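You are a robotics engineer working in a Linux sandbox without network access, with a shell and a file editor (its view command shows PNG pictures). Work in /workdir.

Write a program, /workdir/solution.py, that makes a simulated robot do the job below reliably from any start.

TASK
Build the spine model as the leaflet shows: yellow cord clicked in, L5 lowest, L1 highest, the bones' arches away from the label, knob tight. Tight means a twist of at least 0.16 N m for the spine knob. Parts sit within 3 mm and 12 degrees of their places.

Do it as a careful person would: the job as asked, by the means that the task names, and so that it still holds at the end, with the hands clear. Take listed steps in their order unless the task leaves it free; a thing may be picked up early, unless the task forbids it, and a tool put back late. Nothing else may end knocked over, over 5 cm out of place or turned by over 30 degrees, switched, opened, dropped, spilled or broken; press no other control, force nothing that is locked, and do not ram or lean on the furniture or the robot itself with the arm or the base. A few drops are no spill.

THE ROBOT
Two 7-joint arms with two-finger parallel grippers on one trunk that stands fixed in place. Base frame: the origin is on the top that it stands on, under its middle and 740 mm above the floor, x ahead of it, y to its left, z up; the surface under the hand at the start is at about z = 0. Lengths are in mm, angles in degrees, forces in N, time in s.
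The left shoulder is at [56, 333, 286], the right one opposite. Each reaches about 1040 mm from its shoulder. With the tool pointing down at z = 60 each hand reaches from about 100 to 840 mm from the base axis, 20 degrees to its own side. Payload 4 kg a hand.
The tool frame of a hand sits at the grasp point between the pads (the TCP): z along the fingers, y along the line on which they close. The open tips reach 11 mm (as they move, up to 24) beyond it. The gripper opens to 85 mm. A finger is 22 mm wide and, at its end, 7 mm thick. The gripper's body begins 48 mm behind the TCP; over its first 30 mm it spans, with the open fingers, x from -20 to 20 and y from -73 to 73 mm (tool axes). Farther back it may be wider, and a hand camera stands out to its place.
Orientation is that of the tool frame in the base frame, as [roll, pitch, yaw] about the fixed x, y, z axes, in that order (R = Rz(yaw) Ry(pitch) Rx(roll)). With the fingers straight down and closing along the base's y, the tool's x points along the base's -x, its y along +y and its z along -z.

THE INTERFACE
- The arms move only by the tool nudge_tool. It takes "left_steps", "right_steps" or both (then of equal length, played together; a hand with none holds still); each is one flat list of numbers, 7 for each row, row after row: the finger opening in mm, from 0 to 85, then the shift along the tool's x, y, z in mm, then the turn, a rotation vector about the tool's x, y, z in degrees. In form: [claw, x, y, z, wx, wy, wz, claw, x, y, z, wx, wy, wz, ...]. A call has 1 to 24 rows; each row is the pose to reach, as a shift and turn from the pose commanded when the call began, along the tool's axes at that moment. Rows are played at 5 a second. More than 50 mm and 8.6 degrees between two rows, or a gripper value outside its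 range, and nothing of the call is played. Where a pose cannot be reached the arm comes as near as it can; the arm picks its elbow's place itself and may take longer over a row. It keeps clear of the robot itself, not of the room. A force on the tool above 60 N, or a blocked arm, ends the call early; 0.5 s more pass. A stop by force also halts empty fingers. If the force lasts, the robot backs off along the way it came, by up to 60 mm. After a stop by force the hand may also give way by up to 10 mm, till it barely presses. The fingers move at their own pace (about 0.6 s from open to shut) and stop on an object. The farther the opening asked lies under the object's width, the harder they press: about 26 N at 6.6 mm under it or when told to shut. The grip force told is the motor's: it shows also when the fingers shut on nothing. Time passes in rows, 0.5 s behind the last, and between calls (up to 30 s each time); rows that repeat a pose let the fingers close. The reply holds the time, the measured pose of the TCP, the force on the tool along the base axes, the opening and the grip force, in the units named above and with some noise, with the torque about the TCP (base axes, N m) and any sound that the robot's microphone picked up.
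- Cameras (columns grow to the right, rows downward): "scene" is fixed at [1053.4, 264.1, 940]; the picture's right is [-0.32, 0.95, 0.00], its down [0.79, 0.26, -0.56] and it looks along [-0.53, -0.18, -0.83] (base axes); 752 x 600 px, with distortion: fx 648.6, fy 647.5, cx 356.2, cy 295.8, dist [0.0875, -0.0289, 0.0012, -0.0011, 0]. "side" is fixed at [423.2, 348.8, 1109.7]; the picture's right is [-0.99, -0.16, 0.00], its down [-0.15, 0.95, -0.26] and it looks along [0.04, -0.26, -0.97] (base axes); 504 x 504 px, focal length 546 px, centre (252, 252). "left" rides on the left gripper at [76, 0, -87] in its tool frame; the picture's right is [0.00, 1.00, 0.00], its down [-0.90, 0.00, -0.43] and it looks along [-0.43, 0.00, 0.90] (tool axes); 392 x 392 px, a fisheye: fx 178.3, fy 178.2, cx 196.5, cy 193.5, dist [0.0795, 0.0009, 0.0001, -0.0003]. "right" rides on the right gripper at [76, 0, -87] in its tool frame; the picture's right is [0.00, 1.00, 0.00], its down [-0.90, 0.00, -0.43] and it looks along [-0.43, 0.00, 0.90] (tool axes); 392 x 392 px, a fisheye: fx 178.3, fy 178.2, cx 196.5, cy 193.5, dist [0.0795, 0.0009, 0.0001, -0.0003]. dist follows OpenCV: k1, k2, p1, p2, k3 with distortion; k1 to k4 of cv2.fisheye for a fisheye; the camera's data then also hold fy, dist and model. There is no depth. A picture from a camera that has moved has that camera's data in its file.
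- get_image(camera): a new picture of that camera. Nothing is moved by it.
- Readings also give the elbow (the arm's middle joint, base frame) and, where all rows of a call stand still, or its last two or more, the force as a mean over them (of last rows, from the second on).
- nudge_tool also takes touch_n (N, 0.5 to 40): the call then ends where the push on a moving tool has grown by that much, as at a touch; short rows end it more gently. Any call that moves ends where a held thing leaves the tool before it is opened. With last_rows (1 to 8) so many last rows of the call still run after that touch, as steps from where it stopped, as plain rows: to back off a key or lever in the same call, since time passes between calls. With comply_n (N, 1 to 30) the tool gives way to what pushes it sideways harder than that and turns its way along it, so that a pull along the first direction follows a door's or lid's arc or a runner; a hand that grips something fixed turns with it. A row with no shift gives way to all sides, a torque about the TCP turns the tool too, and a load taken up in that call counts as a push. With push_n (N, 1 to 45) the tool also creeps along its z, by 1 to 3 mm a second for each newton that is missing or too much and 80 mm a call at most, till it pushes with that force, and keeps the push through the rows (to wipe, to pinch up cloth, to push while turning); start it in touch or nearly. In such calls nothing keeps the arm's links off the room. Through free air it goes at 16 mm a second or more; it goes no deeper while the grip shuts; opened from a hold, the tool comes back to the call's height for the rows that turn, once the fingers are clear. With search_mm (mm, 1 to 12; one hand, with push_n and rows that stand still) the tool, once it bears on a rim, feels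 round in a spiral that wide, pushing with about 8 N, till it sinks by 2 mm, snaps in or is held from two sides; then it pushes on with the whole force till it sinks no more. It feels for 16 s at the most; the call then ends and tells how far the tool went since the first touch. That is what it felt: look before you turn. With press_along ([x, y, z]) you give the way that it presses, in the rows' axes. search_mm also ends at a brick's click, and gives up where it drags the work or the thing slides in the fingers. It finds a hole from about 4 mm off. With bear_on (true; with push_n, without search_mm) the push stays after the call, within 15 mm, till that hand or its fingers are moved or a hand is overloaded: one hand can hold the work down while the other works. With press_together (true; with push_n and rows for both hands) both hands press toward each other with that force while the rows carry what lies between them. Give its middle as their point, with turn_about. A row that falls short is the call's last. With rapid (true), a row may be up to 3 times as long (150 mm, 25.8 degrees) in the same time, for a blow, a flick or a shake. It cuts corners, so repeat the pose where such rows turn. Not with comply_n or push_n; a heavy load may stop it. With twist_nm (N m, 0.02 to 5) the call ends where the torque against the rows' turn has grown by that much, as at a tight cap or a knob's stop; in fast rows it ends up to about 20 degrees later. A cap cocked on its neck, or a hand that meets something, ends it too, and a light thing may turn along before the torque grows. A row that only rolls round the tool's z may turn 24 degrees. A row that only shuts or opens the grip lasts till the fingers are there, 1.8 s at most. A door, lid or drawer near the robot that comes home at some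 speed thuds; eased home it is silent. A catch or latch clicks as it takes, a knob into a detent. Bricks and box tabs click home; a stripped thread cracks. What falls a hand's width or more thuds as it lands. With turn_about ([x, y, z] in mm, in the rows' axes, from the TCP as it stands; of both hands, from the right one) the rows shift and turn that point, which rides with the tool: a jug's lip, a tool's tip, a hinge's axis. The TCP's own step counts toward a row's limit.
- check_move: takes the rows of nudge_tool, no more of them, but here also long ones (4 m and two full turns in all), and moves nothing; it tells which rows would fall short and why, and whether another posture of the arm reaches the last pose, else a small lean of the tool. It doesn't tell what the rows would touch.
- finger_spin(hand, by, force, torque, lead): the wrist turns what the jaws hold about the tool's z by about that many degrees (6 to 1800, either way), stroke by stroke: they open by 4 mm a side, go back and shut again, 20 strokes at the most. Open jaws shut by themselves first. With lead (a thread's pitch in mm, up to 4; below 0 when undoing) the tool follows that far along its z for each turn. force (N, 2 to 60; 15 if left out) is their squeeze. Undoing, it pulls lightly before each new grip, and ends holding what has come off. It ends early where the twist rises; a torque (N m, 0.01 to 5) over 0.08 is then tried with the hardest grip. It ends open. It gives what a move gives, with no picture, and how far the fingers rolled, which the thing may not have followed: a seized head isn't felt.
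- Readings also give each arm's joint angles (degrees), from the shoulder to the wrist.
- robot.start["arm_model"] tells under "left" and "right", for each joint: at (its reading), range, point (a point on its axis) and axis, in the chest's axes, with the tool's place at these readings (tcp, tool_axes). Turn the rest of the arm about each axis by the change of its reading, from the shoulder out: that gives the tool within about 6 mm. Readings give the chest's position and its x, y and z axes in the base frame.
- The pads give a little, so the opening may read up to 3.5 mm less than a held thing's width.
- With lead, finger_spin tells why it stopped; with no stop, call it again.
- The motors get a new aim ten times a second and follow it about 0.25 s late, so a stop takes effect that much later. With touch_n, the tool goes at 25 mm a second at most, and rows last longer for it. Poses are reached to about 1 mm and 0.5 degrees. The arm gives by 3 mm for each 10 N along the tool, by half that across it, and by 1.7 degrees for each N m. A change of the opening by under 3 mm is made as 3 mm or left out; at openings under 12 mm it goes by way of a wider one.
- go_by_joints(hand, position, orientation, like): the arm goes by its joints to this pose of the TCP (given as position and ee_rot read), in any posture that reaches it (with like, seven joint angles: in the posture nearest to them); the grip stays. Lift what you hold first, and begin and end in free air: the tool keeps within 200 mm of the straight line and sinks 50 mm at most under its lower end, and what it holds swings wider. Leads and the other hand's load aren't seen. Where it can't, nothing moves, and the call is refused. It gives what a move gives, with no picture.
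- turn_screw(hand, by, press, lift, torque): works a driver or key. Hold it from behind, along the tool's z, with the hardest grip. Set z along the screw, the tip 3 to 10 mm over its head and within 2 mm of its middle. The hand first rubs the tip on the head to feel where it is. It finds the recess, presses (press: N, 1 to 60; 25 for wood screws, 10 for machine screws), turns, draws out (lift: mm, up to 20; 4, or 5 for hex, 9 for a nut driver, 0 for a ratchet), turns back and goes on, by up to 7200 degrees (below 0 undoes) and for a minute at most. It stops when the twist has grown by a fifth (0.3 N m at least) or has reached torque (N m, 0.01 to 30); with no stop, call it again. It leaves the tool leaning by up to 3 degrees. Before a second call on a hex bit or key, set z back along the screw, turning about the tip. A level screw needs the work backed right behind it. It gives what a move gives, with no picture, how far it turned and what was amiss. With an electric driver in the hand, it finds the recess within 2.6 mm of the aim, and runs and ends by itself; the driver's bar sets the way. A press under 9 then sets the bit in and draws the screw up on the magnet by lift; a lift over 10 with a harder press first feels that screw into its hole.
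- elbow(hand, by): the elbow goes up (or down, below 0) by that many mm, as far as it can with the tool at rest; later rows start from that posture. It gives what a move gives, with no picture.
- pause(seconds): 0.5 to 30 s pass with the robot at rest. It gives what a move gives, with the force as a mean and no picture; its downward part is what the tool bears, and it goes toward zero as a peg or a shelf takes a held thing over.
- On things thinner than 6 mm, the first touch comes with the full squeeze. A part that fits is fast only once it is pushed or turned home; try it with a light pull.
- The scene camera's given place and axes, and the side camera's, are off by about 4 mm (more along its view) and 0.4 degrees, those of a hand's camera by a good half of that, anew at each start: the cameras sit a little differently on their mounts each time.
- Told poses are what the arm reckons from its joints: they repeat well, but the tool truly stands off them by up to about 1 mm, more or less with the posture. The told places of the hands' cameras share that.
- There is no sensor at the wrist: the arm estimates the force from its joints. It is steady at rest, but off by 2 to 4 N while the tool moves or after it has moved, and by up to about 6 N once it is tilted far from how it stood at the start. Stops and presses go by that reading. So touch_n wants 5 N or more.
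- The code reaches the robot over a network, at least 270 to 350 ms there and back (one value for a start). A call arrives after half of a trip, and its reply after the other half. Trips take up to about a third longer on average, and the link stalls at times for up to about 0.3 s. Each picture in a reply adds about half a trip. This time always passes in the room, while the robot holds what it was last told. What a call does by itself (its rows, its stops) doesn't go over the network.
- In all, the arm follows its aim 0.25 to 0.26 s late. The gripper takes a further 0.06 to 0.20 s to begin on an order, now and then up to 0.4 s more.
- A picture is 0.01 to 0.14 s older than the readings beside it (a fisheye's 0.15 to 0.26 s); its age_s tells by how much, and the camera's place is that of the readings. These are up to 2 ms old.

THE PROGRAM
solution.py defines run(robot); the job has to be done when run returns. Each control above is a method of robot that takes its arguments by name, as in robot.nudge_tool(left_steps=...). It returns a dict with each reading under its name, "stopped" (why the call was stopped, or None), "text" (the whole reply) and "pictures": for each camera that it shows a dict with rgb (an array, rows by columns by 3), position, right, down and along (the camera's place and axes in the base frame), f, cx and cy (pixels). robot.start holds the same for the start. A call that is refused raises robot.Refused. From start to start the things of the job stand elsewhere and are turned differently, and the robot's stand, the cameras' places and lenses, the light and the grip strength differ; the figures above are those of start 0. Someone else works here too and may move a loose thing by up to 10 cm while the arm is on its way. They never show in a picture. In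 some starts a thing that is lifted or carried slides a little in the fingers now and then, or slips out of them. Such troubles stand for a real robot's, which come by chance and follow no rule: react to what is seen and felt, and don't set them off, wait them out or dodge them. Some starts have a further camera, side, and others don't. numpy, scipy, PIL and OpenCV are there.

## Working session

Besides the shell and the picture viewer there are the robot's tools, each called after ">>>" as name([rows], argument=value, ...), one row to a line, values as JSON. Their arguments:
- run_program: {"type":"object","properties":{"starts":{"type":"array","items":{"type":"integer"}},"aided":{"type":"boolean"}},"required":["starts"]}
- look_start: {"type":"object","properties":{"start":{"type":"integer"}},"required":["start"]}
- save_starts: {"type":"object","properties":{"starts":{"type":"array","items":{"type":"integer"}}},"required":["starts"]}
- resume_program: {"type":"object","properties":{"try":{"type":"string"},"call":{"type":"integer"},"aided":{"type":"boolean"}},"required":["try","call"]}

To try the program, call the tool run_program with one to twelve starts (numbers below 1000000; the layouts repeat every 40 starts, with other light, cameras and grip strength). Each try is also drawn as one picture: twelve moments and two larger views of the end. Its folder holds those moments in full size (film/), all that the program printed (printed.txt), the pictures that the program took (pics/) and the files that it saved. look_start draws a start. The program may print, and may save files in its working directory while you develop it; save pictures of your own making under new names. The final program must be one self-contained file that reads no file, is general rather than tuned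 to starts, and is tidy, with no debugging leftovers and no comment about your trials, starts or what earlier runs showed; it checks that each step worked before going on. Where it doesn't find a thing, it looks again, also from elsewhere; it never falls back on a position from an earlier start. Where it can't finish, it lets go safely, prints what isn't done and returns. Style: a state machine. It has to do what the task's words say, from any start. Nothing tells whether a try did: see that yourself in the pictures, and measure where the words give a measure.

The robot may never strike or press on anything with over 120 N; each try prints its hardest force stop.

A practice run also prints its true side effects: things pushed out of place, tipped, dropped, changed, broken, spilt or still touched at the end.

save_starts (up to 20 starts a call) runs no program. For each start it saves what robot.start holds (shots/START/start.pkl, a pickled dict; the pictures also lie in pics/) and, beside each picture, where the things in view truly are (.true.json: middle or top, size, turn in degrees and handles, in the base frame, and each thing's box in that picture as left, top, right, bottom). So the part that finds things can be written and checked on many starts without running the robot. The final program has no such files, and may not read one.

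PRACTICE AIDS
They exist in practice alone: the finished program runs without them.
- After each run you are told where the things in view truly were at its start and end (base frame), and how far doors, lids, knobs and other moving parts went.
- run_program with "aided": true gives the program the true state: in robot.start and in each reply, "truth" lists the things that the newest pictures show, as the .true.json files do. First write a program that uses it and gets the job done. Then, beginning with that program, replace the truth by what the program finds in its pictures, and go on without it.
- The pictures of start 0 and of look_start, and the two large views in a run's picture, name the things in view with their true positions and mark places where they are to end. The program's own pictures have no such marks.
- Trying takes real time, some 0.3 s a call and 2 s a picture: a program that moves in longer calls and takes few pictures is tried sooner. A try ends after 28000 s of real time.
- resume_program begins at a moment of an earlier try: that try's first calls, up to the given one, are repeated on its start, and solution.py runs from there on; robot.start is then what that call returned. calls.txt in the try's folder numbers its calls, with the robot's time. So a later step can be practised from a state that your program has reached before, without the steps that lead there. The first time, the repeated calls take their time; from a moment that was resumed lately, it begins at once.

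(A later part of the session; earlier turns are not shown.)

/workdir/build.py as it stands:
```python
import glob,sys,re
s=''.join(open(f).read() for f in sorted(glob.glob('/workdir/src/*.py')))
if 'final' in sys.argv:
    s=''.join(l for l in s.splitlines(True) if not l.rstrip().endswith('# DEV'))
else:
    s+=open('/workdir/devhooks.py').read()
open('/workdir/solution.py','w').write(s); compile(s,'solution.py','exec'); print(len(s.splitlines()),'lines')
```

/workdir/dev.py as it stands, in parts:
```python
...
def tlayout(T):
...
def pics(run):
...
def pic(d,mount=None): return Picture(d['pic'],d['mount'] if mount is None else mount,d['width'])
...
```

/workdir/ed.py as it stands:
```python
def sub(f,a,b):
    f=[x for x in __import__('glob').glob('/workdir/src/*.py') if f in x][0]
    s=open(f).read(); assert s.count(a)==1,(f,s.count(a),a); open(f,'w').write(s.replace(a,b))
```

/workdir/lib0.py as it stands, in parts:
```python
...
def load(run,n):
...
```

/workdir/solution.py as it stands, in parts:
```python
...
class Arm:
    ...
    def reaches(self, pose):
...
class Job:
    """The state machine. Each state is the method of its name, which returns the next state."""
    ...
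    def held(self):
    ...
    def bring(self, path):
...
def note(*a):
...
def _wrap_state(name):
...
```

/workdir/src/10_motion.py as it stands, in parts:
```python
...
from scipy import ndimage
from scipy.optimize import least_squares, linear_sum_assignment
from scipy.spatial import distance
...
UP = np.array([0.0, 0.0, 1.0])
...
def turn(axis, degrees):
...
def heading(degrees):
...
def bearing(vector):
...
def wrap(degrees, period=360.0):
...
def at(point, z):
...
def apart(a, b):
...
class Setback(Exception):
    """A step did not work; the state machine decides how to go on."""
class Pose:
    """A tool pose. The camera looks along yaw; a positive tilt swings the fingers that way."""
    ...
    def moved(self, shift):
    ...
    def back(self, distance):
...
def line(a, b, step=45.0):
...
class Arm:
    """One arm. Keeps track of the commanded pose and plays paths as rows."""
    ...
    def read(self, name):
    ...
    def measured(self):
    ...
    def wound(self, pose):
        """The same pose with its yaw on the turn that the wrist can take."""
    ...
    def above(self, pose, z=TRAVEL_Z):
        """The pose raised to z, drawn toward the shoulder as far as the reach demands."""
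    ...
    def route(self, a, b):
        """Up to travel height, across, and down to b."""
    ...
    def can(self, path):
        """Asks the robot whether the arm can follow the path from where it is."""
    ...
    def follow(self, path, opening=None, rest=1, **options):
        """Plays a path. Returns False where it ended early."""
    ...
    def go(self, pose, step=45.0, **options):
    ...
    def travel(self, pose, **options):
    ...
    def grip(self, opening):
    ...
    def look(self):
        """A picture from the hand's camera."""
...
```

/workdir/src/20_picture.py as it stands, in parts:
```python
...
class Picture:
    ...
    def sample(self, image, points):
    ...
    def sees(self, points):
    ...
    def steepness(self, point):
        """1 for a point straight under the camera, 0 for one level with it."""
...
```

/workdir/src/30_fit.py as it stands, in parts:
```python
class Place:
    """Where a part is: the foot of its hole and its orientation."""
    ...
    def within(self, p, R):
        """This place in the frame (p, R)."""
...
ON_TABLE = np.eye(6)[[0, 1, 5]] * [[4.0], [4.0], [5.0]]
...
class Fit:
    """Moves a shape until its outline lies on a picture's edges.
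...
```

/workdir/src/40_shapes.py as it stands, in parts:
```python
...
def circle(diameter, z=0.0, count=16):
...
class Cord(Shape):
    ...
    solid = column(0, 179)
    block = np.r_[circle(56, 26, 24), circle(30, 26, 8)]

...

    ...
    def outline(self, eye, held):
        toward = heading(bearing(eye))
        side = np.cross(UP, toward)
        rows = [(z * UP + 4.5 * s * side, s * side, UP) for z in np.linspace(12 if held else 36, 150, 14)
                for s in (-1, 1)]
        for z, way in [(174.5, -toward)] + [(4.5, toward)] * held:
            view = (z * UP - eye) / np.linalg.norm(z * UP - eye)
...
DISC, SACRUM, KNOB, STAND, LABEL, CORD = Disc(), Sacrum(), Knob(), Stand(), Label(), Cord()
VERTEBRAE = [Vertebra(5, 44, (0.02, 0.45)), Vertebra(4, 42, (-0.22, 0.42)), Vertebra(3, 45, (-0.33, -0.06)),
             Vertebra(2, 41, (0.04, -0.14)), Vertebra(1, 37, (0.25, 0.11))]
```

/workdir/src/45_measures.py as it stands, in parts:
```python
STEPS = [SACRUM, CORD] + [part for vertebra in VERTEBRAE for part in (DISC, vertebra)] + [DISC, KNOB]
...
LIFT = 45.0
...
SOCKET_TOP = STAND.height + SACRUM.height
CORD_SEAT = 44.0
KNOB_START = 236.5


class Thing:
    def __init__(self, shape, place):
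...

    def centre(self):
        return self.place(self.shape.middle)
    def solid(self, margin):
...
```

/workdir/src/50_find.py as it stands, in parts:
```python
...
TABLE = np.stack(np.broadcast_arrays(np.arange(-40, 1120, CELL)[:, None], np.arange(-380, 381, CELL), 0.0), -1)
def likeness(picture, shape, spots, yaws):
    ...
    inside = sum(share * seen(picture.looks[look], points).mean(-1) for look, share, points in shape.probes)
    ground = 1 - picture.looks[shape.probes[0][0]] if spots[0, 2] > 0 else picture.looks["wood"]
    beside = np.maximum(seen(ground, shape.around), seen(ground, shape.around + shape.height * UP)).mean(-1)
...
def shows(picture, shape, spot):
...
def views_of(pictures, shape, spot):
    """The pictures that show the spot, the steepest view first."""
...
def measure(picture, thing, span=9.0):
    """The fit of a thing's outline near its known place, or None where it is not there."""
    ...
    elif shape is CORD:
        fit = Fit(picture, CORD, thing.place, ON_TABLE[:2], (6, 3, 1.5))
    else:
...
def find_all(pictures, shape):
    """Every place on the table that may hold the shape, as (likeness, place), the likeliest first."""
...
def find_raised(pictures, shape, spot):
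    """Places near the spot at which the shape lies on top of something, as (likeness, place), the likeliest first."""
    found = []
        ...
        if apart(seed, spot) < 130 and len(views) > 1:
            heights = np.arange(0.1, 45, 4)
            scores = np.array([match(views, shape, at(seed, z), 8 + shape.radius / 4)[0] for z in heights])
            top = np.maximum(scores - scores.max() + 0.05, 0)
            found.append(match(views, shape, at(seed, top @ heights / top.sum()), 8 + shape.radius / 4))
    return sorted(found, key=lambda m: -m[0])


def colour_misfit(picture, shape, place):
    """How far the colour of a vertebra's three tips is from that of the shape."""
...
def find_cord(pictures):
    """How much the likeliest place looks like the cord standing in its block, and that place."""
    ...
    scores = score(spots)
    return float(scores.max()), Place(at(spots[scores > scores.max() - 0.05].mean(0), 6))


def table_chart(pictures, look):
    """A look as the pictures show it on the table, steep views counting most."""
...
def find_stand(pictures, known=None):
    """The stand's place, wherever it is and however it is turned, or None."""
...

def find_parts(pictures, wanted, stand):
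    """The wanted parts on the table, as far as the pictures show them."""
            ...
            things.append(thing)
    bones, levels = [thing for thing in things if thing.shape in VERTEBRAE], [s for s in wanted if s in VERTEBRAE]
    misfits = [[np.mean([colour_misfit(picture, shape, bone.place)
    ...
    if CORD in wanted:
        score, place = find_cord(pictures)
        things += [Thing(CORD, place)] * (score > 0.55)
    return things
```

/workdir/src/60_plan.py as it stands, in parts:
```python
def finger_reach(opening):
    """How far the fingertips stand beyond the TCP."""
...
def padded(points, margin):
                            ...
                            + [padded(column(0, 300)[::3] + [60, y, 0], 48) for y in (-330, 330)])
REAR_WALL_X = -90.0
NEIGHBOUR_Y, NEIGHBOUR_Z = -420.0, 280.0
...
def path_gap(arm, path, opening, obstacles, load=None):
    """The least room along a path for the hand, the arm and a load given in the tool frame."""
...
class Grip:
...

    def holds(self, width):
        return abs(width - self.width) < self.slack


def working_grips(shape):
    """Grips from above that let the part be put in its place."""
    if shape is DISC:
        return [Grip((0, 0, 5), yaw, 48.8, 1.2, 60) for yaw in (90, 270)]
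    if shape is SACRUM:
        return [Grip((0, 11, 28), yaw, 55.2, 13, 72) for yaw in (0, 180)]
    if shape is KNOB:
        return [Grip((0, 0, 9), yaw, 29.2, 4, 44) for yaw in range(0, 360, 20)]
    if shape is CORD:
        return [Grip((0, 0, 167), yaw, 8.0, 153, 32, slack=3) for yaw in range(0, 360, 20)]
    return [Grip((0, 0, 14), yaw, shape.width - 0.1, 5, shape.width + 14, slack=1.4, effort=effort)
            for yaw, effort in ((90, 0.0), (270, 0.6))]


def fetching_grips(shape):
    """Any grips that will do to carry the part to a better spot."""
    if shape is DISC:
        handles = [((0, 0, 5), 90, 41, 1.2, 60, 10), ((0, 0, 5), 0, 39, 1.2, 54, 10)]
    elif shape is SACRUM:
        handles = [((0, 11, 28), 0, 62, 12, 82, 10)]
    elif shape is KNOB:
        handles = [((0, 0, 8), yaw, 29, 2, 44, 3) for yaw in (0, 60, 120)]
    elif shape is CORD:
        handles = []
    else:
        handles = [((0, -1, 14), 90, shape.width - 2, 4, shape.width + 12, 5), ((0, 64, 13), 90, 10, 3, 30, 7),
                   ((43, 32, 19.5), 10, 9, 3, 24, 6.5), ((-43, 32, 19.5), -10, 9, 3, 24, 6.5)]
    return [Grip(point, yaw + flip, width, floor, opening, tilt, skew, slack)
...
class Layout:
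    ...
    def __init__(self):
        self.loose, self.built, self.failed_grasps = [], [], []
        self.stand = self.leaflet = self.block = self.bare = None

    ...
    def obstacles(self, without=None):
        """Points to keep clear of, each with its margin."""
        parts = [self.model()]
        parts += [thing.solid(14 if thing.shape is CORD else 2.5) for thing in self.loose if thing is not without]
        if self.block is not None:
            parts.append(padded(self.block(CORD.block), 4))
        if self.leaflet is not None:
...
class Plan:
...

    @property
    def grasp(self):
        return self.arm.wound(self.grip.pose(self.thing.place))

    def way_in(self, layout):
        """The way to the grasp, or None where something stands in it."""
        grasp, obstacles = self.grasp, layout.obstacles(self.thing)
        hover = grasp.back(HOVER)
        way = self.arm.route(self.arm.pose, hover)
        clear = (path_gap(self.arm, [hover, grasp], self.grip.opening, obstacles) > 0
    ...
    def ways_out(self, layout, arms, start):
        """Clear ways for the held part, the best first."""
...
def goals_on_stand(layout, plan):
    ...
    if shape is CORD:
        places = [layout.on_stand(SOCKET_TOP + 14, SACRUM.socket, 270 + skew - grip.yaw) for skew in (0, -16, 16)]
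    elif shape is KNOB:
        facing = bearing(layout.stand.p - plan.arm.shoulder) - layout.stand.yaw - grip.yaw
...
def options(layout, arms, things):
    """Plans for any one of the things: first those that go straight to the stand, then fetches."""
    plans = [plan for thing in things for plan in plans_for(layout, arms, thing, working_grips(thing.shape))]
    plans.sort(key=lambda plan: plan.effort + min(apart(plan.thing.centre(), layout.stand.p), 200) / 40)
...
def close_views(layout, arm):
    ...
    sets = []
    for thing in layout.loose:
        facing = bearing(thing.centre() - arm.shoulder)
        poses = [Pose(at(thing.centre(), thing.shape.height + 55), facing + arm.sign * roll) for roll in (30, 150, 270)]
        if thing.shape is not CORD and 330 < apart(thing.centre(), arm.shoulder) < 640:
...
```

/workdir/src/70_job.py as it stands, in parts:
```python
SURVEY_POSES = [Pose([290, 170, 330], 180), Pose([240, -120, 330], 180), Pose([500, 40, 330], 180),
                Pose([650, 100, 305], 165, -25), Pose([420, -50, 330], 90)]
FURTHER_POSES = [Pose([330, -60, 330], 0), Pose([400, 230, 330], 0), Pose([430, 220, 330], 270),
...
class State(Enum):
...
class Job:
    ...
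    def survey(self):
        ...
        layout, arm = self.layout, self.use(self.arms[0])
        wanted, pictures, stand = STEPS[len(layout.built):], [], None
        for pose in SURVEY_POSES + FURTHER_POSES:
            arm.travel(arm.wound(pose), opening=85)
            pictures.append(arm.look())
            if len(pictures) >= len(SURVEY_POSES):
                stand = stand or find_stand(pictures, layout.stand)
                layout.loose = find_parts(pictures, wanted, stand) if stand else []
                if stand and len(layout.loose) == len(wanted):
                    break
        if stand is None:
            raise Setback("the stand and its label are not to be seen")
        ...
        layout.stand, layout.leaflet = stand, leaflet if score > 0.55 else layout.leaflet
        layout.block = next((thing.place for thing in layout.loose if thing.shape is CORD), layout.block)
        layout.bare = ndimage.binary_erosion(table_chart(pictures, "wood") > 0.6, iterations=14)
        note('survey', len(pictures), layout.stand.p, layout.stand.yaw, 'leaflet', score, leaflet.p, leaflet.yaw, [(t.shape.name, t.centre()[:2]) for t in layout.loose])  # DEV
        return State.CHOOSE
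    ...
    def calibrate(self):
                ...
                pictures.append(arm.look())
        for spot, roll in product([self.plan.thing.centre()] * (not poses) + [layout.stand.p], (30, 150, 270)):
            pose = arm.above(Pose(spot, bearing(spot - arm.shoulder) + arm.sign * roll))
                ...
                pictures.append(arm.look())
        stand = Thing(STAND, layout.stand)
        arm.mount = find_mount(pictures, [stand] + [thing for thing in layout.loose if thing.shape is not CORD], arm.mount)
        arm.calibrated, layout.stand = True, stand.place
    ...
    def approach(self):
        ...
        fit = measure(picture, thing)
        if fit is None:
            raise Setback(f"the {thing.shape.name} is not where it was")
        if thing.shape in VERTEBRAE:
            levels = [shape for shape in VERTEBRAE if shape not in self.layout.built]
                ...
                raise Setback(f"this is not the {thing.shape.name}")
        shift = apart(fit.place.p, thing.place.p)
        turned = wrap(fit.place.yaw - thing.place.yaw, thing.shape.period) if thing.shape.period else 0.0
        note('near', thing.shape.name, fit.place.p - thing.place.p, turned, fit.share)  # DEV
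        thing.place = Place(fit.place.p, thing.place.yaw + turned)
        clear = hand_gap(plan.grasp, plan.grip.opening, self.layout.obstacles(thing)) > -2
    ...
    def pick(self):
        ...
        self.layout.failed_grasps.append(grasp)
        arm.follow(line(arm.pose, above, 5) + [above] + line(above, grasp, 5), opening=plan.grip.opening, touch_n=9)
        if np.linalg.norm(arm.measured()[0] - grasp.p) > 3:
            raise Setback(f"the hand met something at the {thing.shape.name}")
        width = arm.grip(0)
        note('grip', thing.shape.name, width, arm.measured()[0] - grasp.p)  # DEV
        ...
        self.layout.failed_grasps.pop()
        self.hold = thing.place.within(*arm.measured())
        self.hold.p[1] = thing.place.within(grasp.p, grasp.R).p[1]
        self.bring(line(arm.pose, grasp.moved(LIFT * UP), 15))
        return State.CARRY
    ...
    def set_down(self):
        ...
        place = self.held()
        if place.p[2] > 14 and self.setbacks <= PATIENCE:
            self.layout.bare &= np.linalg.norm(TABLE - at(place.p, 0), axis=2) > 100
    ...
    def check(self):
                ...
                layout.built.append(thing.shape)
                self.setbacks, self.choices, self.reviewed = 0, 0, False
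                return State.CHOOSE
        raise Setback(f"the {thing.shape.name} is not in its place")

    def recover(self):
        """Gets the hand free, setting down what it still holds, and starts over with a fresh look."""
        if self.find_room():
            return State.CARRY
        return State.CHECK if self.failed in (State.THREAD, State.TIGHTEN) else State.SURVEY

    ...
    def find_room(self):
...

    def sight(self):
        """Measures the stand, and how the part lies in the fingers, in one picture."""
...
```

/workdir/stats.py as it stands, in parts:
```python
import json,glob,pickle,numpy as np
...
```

View /workdir/v/m.png

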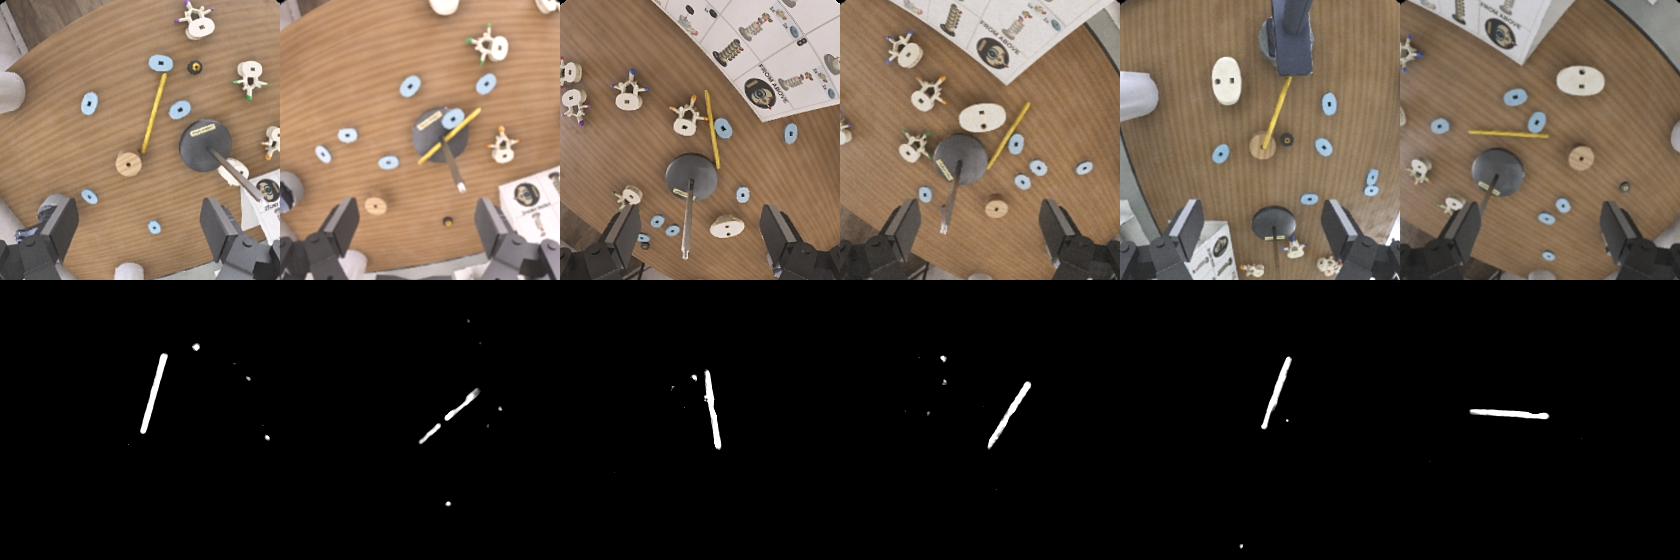

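```bash
cd /workdir; cat > /tmp/a.py <<'EOF'
from ed import sub
sub('motion','import least_squares, linear_sum_assignment','import least_squares, linear_sum_assignment, minimize')
sub('find','if spots[0, 2] > 0 else','if spots[0, 2] else')
sub('find','''            heights = np.arange(0.1, 45, 4)
''','''            heights = np.arange(-10.0, 45, 4)
''')
sub('find','''    """Places near the spot at which the shape lies on top of something, as (likeness, place), the likeliest first."""''',
'''    """Places near the spot at which the shape lies on top of something, as (likeness, place)."""''')
sub('find','''    return sorted(found, key=lambda m: -m[0])


def colour''','''    return [(score, place.moved([0, 0, RAISED_SLACK / 2, 0, 0, 0])) for score, place in found if place.p[2] > 5]


def colour''')
sub('find','''        fit = Fit(picture, CORD, thing.place, ON_TABLE[:2], (6, 3, 1.5))''','''        fit = Fit(picture, CORD, thing.place, ON_TABLE if thing.fallen else ON_TABLE[:2], (6, 3, 1.5))''')
sub('find','''Place(at(spots[scores > scores.max() - 0.05].mean(0), 6))
''','''Place(at(spots[scores > scores.max() - 0.05].mean(0), CORD_IN_BLOCK))


def find_fallen_cord(pictures):
    """How much the likeliest place looks like the cord lying on the table or across something, and that place."""
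    def place(x):
        R = turn("z", x[3]) @ turn("y", x[4])
        return Place(x[:3] - CORD.height / 2 * R[:, 2], R=R)

    def score(x):
        shaft = place(x)(np.linspace(2, CORD.height - 2, 40)[:, None] * UP)
        return np.mean([picture.sample(image, shaft).mean() for picture, image in zip(views, images)])

    patches, count = ndimage.label(ndimage.gaussian_filter(table_chart(pictures, "yellow"), 2) > 0.08)
    patch = TABLE[patches == 1 + np.argmax(np.bincount(patches.ravel(), minlength=2)[1:])]
    views = views_of(pictures, CORD, patch.mean(0))[:4] if count else []
    if len(views) < 2:
        return 0.0, None
    x = np.r_[at(patch.mean(0), 10), bearing(np.linalg.svd(patch - patch.mean(0), full_matrices=False)[2][0]), 90]
    for blur in (5, 2, 1):
        images = [ndimage.gaussian_filter(picture.looks["yellow"], blur) for picture in views]
        x = minimize(lambda x: -score(x), x, method="Nelder-Mead",
                     options={"initial_simplex": x + blur * np.r_[np.zeros((1, 5)), np.eye(5)]}).x
    if place(x)([[0, 0, 0], [0, 0, CORD.height]])[:, 2].max() < 10:
        x[[2, 4]] = 4.5, 90
    return float(score(x)), place(x)
''')
s=open('src/50_find.py').read()
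a=s.index("def find_parts("); b=s.index("    bones, levels =")
s=s[:a]+'''def find_parts(pictures, wanted, stand, ghosts, trouble):
    """The wanted parts, as far as the pictures show them.

    ghosts: spots where a near look has found nothing; trouble: a spot where the next part may lie on something."""
    kinds = [shape if shape not in VERTEBRAE else VERTEBRAE[2] for shape in wanted if shape is not CORD]
    seen = [(score + 0.15 * (kind is SACRUM), Thing(kind, place)) for kind in set(kinds)
            for score, place in find_all(pictures, kind) if score > 0.42]
    if trouble is not None and wanted[0] is not CORD:
        seen += [(score + 0.3, Thing(kinds[0], place))
                 for score, place in find_raised(pictures, kinds[0], trouble) if score > 0.6]
    seen = [(score - 0.25 * sum(np.linalg.norm(thing.centre() - ghost) < 15 for ghost in ghosts), thing)
            for score, thing in seen]
    things = []
    for score, thing in sorted(seen, key=lambda entry: -entry[0]):
        free = all(apart(thing.centre(), other.centre()) > 0.7 * max(thing.shape.radius, other.shape.radius) + 8
                   for other in things) and apart(thing.centre(), stand.p) > (30 if thing.raised else STAND.radius)
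        if thing.shape in kinds and free and score > 0.2 and abs(thing.centre()[1]) < TABLE_SIDE:
            kinds.remove(thing.shape)
            things.append(thing)
'''+s[b:]
s=s.replace('''        score, place = find_cord(pictures)
        things += [Thing(CORD, place)] * (score > 0.55)
''','''        score, place = find_cord(pictures)
        if score < 0.55:
            score, place = find_fallen_cord(pictures)
        elif apart(place.p, stand(SACRUM.socket)) < 8:
            place = Place(at(place.p, CORD_SEAT))
        things += [Thing(CORD, place)] * (score >= 0.55)
''')
open('src/50_find.py','w').write(s)
sub('plan','REAR_WALL_X, TABLE_SIDE = -90.0, 350.0','REAR_WALL_X = -90.0')
sub('plan','room = np.minimum(room, TABLE_SIDE - np.abs','room = np.minimum(room, TABLE_SIDE - 15 - np.abs')
sub('measures','''CORD_SEAT = 44.0
''','''CORD_SEAT = 44.0
CORD_IN_BLOCK = 6.0
TABLE_SIDE = 365.0
RAISED_SLACK = 6.0
''')
sub('measures','''    def centre(self):''','''    @property
    def fallen(self):
        return self.place.lean > 45

    @property
    def raised(self):
        return self.shape is not CORD and self.place.p[2] > 1

    def centre(self):''')
sub('shapes','''for z, way in [(174.5, -toward)] + [(4.5, toward)] * held:''','''for z, way in [(174.5, UP)] + [(4.5, -UP)] * held:''')
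sub('shapes','''        toward = heading(bearing(eye))
        side = np.cross(UP, toward)
''','''        side = heading(bearing(eye) + 90)
''')
sub('shapes',"block = np.r_[circle(56, 26, 24), circle(30, 26, 8)]","block = np.r_[circle(56, 31, 24), circle(30, 31, 8)]")
sub('plan',"parts.append(padded(self.block(CORD.block), 4))","parts.append(padded(self.block(CORD.block), 3))")
sub('plan','''    def holds(self, width):
        return abs(width - self.width) < self.slack


def working_grips(shape):
    """Grips from above that let the part be put in its place."""
''','''    def holds(self, width):
        return abs(width - self.width) < self.slack

    def meant(self, place):
        """The part's place as this grip takes it."""
        return place


class EndGrip(Grip):
    """A grip near either end of the fallen cord, so tilted that the hand can swing the cord upright."""

    def __init__(self, from_end, reverse, tilt):
        super().__init__((0, 0, CORD.height - from_end), 0, 8.0, 0, 24, tilt, slack=3, effort=from_end / 30)
        self.reverse = reverse

    def pose(self, place):
        pose = Pose(place(self.point), place.yaw, self.tilt - place.lean)
        return pose.moved(4.7 * place.R[:, 0] * -1).back(finger_reach(self.width))

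    def meant(self, place):
        return Place(place([0, 0, CORD.height]), R=place.R * [1, -1, -1]) if self.reverse else place


def working_grips(thing):
    """Grips that let the part be put in its place."""
    shape = thing.shape
    if thing.raised:
        return []
    if thing.fallen:
        return [EndGrip(*choice) for choice in product((18, 35, 52), (False, True), (45, 55))]
''')
sub('plan',"working_grips(thing.shape))]","working_grips(thing))]")
sub('plan',"return self.arm.wound(self.grip.pose(self.thing.place))","return self.arm.wound(self.grip.pose(self.place))")
sub('plan','''    @property
    def grasp(self):''','''    @property
    def place(self):
        return self.grip.meant(self.thing.place)

    @property
    def grasp(self):''')
sub('plan',"270 + skew - grip.yaw) for skew in (0, -16, 16)]","270 + skew - grip.yaw)\n                  for skew in (0, -16, 16) + (-40, 40, -65, 65) * plan.thing.fallen]")
sub('plan','''        self.loose, self.built, self.failed_grasps = [], [], []
        self.stand = self.leaflet = self.block = self.bare = None''','''        self.loose, self.built, self.failed_grasps, self.ghosts = [], [], [], []
        self.stand = self.leaflet = self.block = self.bare = self.trouble = None''')
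sub('plan',"thing.solid(14 if thing.shape is CORD else 2.5)","thing.solid(2.5 if thing.shape is not CORD else 7 if thing.fallen else 14)")
# job
sub('job','''        wanted, pictures, stand = STEPS[len(layout.built):], [], None
        for pose in SURVEY_POSES + FURTHER_POSES:
            arm.travel(arm.wound(pose), opening=85)
            pictures.append(arm.look())
            if len(pictures) >= len(SURVEY_POSES):
                stand = stand or find_stand(pictures, layout.stand)
                layout.loose = find_parts(pictures, wanted, stand) if stand else []
                if stand and len(layout.loose) == len(wanted):
                    break
''','''        wanted, stand = STEPS[len(layout.built):], None
        pictures = [] if layout.trouble is None else self.look_around(layout.trouble, 75)
        for count, pose in enumerate(SURVEY_POSES + FURTHER_POSES, 1):
            arm.travel(arm.wound(pose), opening=85)
            pictures.append(arm.look())
            if count >= len(SURVEY_POSES) + min(len(layout.ghosts) // 2 * 3, len(FURTHER_POSES)):
                stand = stand or find_stand(pictures, layout.stand)
                layout.loose = find_parts(pictures, wanted, stand, layout.ghosts, layout.trouble) if stand else []
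                if stand and len(layout.loose) == len(wanted):
                    break
''')
sub('job',"layout.block = next((thing.place for thing in layout.loose if thing.shape is CORD), layout.block)",
"""for thing in layout.loose:
            if thing.shape is CORD and thing.place.p[2] == CORD_IN_BLOCK:
                layout.block = Place(at(thing.place.p, 0))""")
sub('job',"[(t.shape.name, t.centre()[:2]) for t in layout.loose])","[(t.shape.name, t.centre()[:3 if t.place.p[2] else 2], *([t.place.yaw, t.place.lean] if t.fallen else [])) for t in layout.loose])")
s=open('src/70_job.py').read()
a=s.index("        for spot, roll in product([self.plan"); b=s.index("        stand = Thing(STAND, layout.stand)")
s=s[:a]+'''        else:
            pictures += self.look_around(self.plan.thing.centre(), 0)
        pictures += self.look_around(layout.stand.p, 0)
'''+s[b:]
s=s.replace('''    def sight(self):''','''    def look_around(self, spot, distance):
        """Pictures of a spot from up to three sides, taken from travel height."""
        arm, pictures = self.arm, []
        for roll in (40, 160, 280):
            yaw = bearing(spot - arm.shoulder) + arm.sign * roll
            pose = arm.above(Pose(spot - distance * heading(yaw), yaw))
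            way = arm.route(arm.pose, pose)
            if path_gap(arm, way[len(way) // 2:], 85, self.layout.obstacles()) > 0 and arm.can(way):
                arm.travel(pose, opening=85)
                pictures.append(arm.look())
        return pictures

    def sight(self):''')
open('src/70_job.py','w').write(s)
sub('job',"[thing for thing in layout.loose if thing.shape is not CORD], arm.mount)","[t for t in layout.loose if t.shape is not CORD and not t.raised], arm.mount)")
sub('job','''        if fit is None:
            raise Setback(f"the {thing.shape.name} is not where it was")''','''        if fit is None:
            self.layout.ghosts.append(thing.centre())
            raise Setback(f"the {thing.shape.name} is not where it was")''')
sub('job','''        shift = apart(fit.place.p, thing.place.p)
        turned = wrap(fit.place.yaw - thing.place.yaw, thing.shape.period) if thing.shape.period else 0.0
''','''        shift, period = apart(fit.place.p, thing.place.p), 360 if thing.fallen else thing.shape.period
        turned = wrap(fit.place.yaw - thing.place.yaw, period) if period else 0.0
''')
sub('job',"thing.place = Place(fit.place.p, thing.place.yaw + turned)",'thing.place = Place(fit.place.p, R=turn("z", turned) @ thing.place.R)')
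sub('job','''        arm.follow(line(arm.pose, above, 5) + [above] + line(above, grasp, 5), opening=plan.grip.opening, touch_n=9)
        if np.linalg.norm(arm.measured()[0] - grasp.p) > 3:
            raise Setback(f"the hand met something at the {thing.shape.name}")
''','''        way = line(arm.pose, above, 5) + [above] + line(above, grasp.moved(-RAISED_SLACK * thing.raised * UP), 5)
        if not arm.follow(way, opening=plan.grip.opening, touch_n=9):
            if (grasp.p - arm.measured()[0]) @ grasp.R[:, 2] > 3:
                raise Setback(f"the hand met something at the {thing.shape.name}")
            arm.go(arm.pose.back(1.0))
''')
sub('job','''        self.hold = thing.place.within(*arm.measured())
        self.hold.p[1] = thing.place.within(grasp.p, grasp.R).p[1]
''','''        self.hold = plan.place.within(*arm.measured())
        self.hold.p[1] = plan.place.within(grasp.p, grasp.R).p[1]
''')
sub('job',"if place.p[2] > 14 and self.setbacks","if place.p[2] > 14 + plan.thing.place.p[2] and self.setbacks")
sub('job',"                self.setbacks, self.choices, self.reviewed = 0, 0, False\n","                self.setbacks, self.choices, self.reviewed = 0, 0, False\n                layout.ghosts, layout.trouble = [], None\n")
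sub('job','''        if self.find_room():
            return State.CARRY
''','''        if self.failed not in (State.UNFOLD, State.SURVEY, State.CHOOSE, State.CALIBRATE, State.RECOVER):
            self.layout.trouble = at(self.arm.pose.p, 0)
        if self.find_room():
            return State.CARRY
''')
EOF
python - < /tmp/a.py; sed -i 's/padded(self.block(CORD.block), 3)/padded(self.block(CORD.block), 3)/' src/60_plan.py; sed -i 's/L.block=Place(at(t\[.centre.\],6)); L.loose.append(Thing(CORD,L.block))/L.block=Place(at(t["centre"],0)); L.loose.append(Thing(CORD,Place(at(t["centre"],6))))/' dev.py
cat > /tmp/r2.py <<'EOF'
from dev import *
import time
from stats import truth
class Rb: pass
for s in (54,58,61,62,63,57):
    L=pics(f'024_start{s}'); D=pickle.load(open(f'runs/024_start{s}/drops.pkl','rb'))
    for d in D:
        if d['shape']!='cord': continue
        t=[t for tr in d['truth'] for t in tr or [] if t['name']=='yellow nerve cord'][-1]
        P=[pic(L[i]) for i in d['pics']]
        t0=time.time(); sc,pl=find_fallen_cord(P)
        print(s,'standing %.2f'%find_cord(P)[0],'%.2f'%sc,pl([0,0,89.5]).round(1),round(pl.yaw),round(pl.lean),'truth',t['centre'],t['yaw'],t['tilt'],round(time.time()-t0,1), [round(measure(p,Thing(CORD,pl)).share,2) for p in P])
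        rb=Rb(); rb.start=pickle.load(open(f'shots/{s-40}/start.pkl','rb')); arms=[Arm(rb,'left'),Arm(rb,'right')]
        Lo=tlayout(truth(s-40)); Lo.loose=[t for t in Lo.loose if t.shape not in(CORD,SACRUM)]; Lo.built=[SACRUM]; th=Thing(CORD,pl); Lo.loose.append(th)
        arms[0].pose=arms[0].wound(SURVEY_POSES[-1]); arms[1].pose=arms[1].parking
        for p in options(Lo,arms,[th]):
            w=p.way_in(Lo); wo=w and next(p.ways_out(Lo,arms,p.grasp.moved(LIFT*UP)),None)
            print('   ',p.arm.name,p.grip.point,p.grip.reverse,p.grasp.p.round(),round(p.grasp.yaw),round(p.grasp.tilt),bool(w),bool(wo), 'low corner',min((p.grasp.p+p.grasp.R@[x,0,finger_reach(8)])[2] for x in(-11,11)).round(1))
            if wo: break
EOF
python - < /tmp/r2.py
```

```text
Traceback (most recent call last):
  File "<stdin>", line 12, in <module>
TypeError: 'NoneType' object is not callable
```

```bash
cd /workdir; cat > /tmp/a.py <<'EOF'
from ed import sub
sub('plan',"""        pose = Pose(place(self.point), place.yaw, self.tilt - place.lean)
        return pose.moved(4.7 * place.R[:, 0] * -1).back(finger_reach(self.width))
""","""        tip = place(self.point - [11 * np.cos(np.radians(self.tilt)) - 3.5, 0, 0])
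        return Pose(tip, place.yaw, self.tilt - place.lean).back(finger_reach(self.width))
""")
from dev import *
L=pics(f'024_start54'); D=pickle.load(open(f'runs/024_start54/drops.pkl','rb'))
d=[d for d in D if d['shape']=='cord'][0]; P=[pic(L[i]) for i in d['pics']]
c=table_chart(P,'yellow'); print(c.max())
patches,count=ndimage.label(ndimage.gaussian_filter(c,2)>0.08)
for k in range(1,count+1): print(k,(patches==k).sum(),TABLE[patches==k].mean(0).round(),c[patches==k].sum())
print([(shows(p,CORD,[335,124,0]),p.steepness(np.array([335,124,0]))) for p in P])
EOF
python - < /tmp/a.py
```

```text
0.9994997346591569
1 410 [335. 125.   0.] 142.15457959038582
2 37 [458. 184.   0.] 8.34029762971169
3 46 [578. -82.   0.] 9.95727306589612
[(np.False_, 0.8564989723245907), (np.False_, 0.8889534994569), (np.True_, 0.9907355453150679)]
```

```bash
cd /workdir; cat > /tmp/a.py <<'EOF'
from ed import sub
sub('find',"""    views = views_of(pictures, CORD, patch.mean(0))[:4] if count else []
""","""    views = [view for view in pictures if count and view.steepness(patch.mean(0)) > 0.7 and view.sees(patch).mean() > 0.9]
""")
EOF
python - < /tmp/a.py; python - < /tmp/r2.py
```

```text
54 standing 0.48 0.91 [334.5 124.9   4.5] 52 90 truth [335.0, 124.0, 4.0] -39.0 90 2.8 [1.0, 1.0, 1.0]
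    left [  0.   0. 144.] False [379. 181.  26.] 52 -45 True True low corner 1.0
58 standing 0.22 0.71 [470.2   5.6  24.2] 28 91 truth [472.0, 8.0, 24.0] -62.0 90 3.6 [0.82, 1.0, 0.97]
    left [  0.   0. 161.] True [392. -35.  47.] 208 -44 True False low corner 22.2
    left [  0.   0. 161.] False [546.  45.  45.] 28 -36 True False low corner 19.2
    left [  0.   0. 144.] False [534.  39.  44.] 28 -46 True False low corner 19.5
    left [  0.   0. 161.] True [395. -34.  49.] 208 -34 True False low corner 22.3
    right [  0.   0. 161.] True [395. -34.  49.] -152 -34 True False low corner 22.3
    left [  0.   0. 144.] False [531.  37.  46.] 28 -36 True False low corner 19.5
61 standing 0.62 0.92 [ 473.1 -100.6    4.5] -33 90 truth [473.0, -99.0, 4.0] -123.0 90 1.3 [1.0, 1.0, 0.97]
62 standing 0.24 0.87 [ 394.3 -117.     4.5] 104 90 truth [395.0, -114.0, 4.0] -166.0 90 1.4 [1.0, 1.0, 0.94]
63 standing 0.47 0.85 [131.5 -25.6  41.3] -23 94 truth [128.0, -23.0, 43.0] -87.0 85 1.5 [1.0, 1.0, 1.0]
    left [  0.   0. 161.] False [214. -60.  57.] -23 -49 True True low corner 32.9
57 standing 0.18 0.84 [423.3 -64.3   4.5] 29 90 truth [425.0, -63.0, 4.0] 120.0 90 1.3 [1.0, 1.0, 1.0]
    left [  0.   0. 161.] False [501. -21.  26.] 29 -45 True True low corner 1.0
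```

```bash
cd /workdir; cat > /tmp/a.py <<'EOF'
from ed import sub
sub('find',"""        if score < 0.55:
            score, place = find_fallen_cord(pictures)
        elif apart(place.p, stand(SACRUM.socket)) < 8:
            place = Place(at(place.p, CORD_SEAT))
""","""        if apart(place.p, stand(SACRUM.socket)) < 8:
            place = Place(at(place.p, CORD_SEAT))
        if trouble is not None and score < 0.8:
            score, place = max((score, place), find_fallen_cord(pictures), key=lambda m: m[0])
""")
sub('find',"""    return float(score(x)), place(x)""","""    return float(score(x)) * (abs(x[4] - 90) < 40), place(x)""")
sub('plan',"product((18, 35, 52), (False, True), (45, 55))","product((18, 35, 52, 70), (False, True), (45, 55, 38))")
sub('plan',"""        load = (self.thing.place(np.r_[shape.solid, shape.solid * [1, 1, 0]]) - grasp.p) @ grasp.R
""","""        solid = self.thing.place(np.r_[shape.solid, shape.solid * [1, 1, 0]])
        load = (solid - grasp.p) @ grasp.R
        obstacles[:, 3] = np.minimum(obstacles[:, 3], distance.cdist(obstacles[:, :2], solid[:, :2]).min(1) - 7)
""")
EOF
python - < /tmp/a.py; python - < /tmp/r2.py | grep -v standing
cat > /workdir/chaos.py <<'EOF'

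import random
_carry = Job.carry
_done = set()
def _carry2(self):
    arm, plan, layout = self.arm, self.plan, self.layout
    k = len(layout.built)
    rnd = random.Random(int(layout.stand.p[0] * 10) + k)
    if k in _done or k not in CHAOS or self.hold is None: return _carry(self)
    path = line(arm.pose, plan.way_out[1]) + plan.way_out[2:]
    how = CHAOS[k]
    if how == 'any': path = path[:1 + rnd.randrange(len(path))]
    else:
        others = {'block': [layout.block.p], 'base': [layout.stand.p + 62 * heading(layout.stand.yaw - 90)],
                  'same': [t.centre() for t in layout.loose if t is not plan.thing and type(t.shape) is type(plan.thing.shape)]}[how]
        for c in sorted(others, key=lambda c: apart(c, arm.pose.p)):
            off = rnd.uniform(0, 25) * heading(rnd.uniform(0, 360)) * (how != 'base')
            goal = arm.pose.moved(at(c + off - self.held()(plan.thing.shape.middle), 0))
            path = line(arm.pose, goal)
            if arm.reaches(goal) and path_gap(arm, [arm.pose] + path, plan.grip.width + 12, layout.obstacles(plan.thing)) > 0 and arm.can(path): break
        else: return _carry(self)
    _done.add(k)
    self.bring(path)
    note('CHAOS', how, plan.thing.shape.name, self.held().p)
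    arm.grip(min(plan.grip.width + 12, 85))
    self.hold = None
    raise Setback('test release')
Job.carry = _carry2
_wrap_state('carry')
EOF
python build.py; cat chaos.py >> solution.py; echo "CHAOS = {1: 'any', 2: 'block', 3: 'same', 4: 'same', 6: 'base'}" >> solution.py
```

```text
    left [  0.   0. 144.] False [380. 183.  25.] 52 -52 True True low corner 1.0
    left [  0.   0. 161.] True [390. -36.  46.] 208 -51 True True low corner 22.2
    left [  0.   0. 161.] False [216. -61.  56.] -23 -56 True True low corner 32.9
    left [  0.   0. 161.] False [502. -20.  25.] 29 -52 True True low corner 1.0
1807 lines
```

```bash
cd /workdir; ls; wc -l src/*; tail -5 solution.py; cat chaos.py; cat build.py
```

```text
__pycache__
build.py
chaos.py
dev.py
devhooks.py
droptest.py
ed.py
good_021.py
good_023.py
lib0.py
lib1.py
pics
runs
shots
simplan.py
solution.py
src
src_bak3
src_bak4
start0
stats.py
v
  265 src/10_motion.py
   77 src/20_picture.py
  107 src/30_fit.py
  200 src/40_shapes.py
   33 src/45_measures.py
  286 src/50_find.py
  331 src/60_plan.py
  448 src/70_job.py
 1747 total
    self.hold = None
    raise Setback('test release')
Job.carry = _carry2
_wrap_state('carry')
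CHAOS = {1: 'any', 2: 'block', 3: 'same', 4: 'same', 6: 'base'}

import random
_carry = Job.carry
_done = set()
def _carry2(self):
    arm, plan, layout = self.arm, self.plan, self.layout
    k = len(layout.built)
    rnd = random.Random(int(layout.stand.p[0] * 10) + k)
    if k in _done or k not in CHAOS or self.hold is None: return _carry(self)
    path = line(arm.pose, plan.way_out[1]) + plan.way_out[2:]
    how = CHAOS[k]
    if how == 'any': path = path[:1 + rnd.randrange(len(path))]
    else:
        others = {'block': [layout.block.p], 'base': [layout.stand.p + 62 * heading(layout.stand.yaw - 90)],
                  'same': [t.centre() for t in layout.loose if t is not plan.thing and type(t.shape) is type(plan.thing.shape)]}[how]
        for c in sorted(others, key=lambda c: apart(c, arm.pose.p)):
            off = rnd.uniform(0, 25) * heading(rnd.uniform(0, 360)) * (how != 'base')
            goal = arm.pose.moved(at(c + off - self.held()(plan.thing.shape.middle), 0))
            path = line(arm.pose, goal)
            if arm.reaches(goal) and path_gap(arm, [arm.pose] + path, plan.grip.width + 12, layout.obstacles(plan.thing)) > 0 and arm.can(path): break
        else: return _carry(self)
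    _done.add(k)
    self.bring(path)
    note('CHAOS', how, plan.thing.shape.name, self.held().p)
    arm.grip(min(plan.grip.width + 12, 85))
    self.hold = None
    raise Setback('test release')
Job.carry = _carry2
_wrap_state('carry')
import glob,sys,re
s=''.join(open(f).read() for f in sorted(glob.glob('/workdir/src/*.py')))
if 'final' in sys.argv:
    s=''.join(l for l in s.splitlines(True) if not l.rstrip().endswith('# DEV'))
else:
    s+=open('/workdir/devhooks.py').read()
open('/workdir/solution.py','w').write(s); compile(s,'solution.py','exec'); print(len(s.splitlines()),'lines')
```

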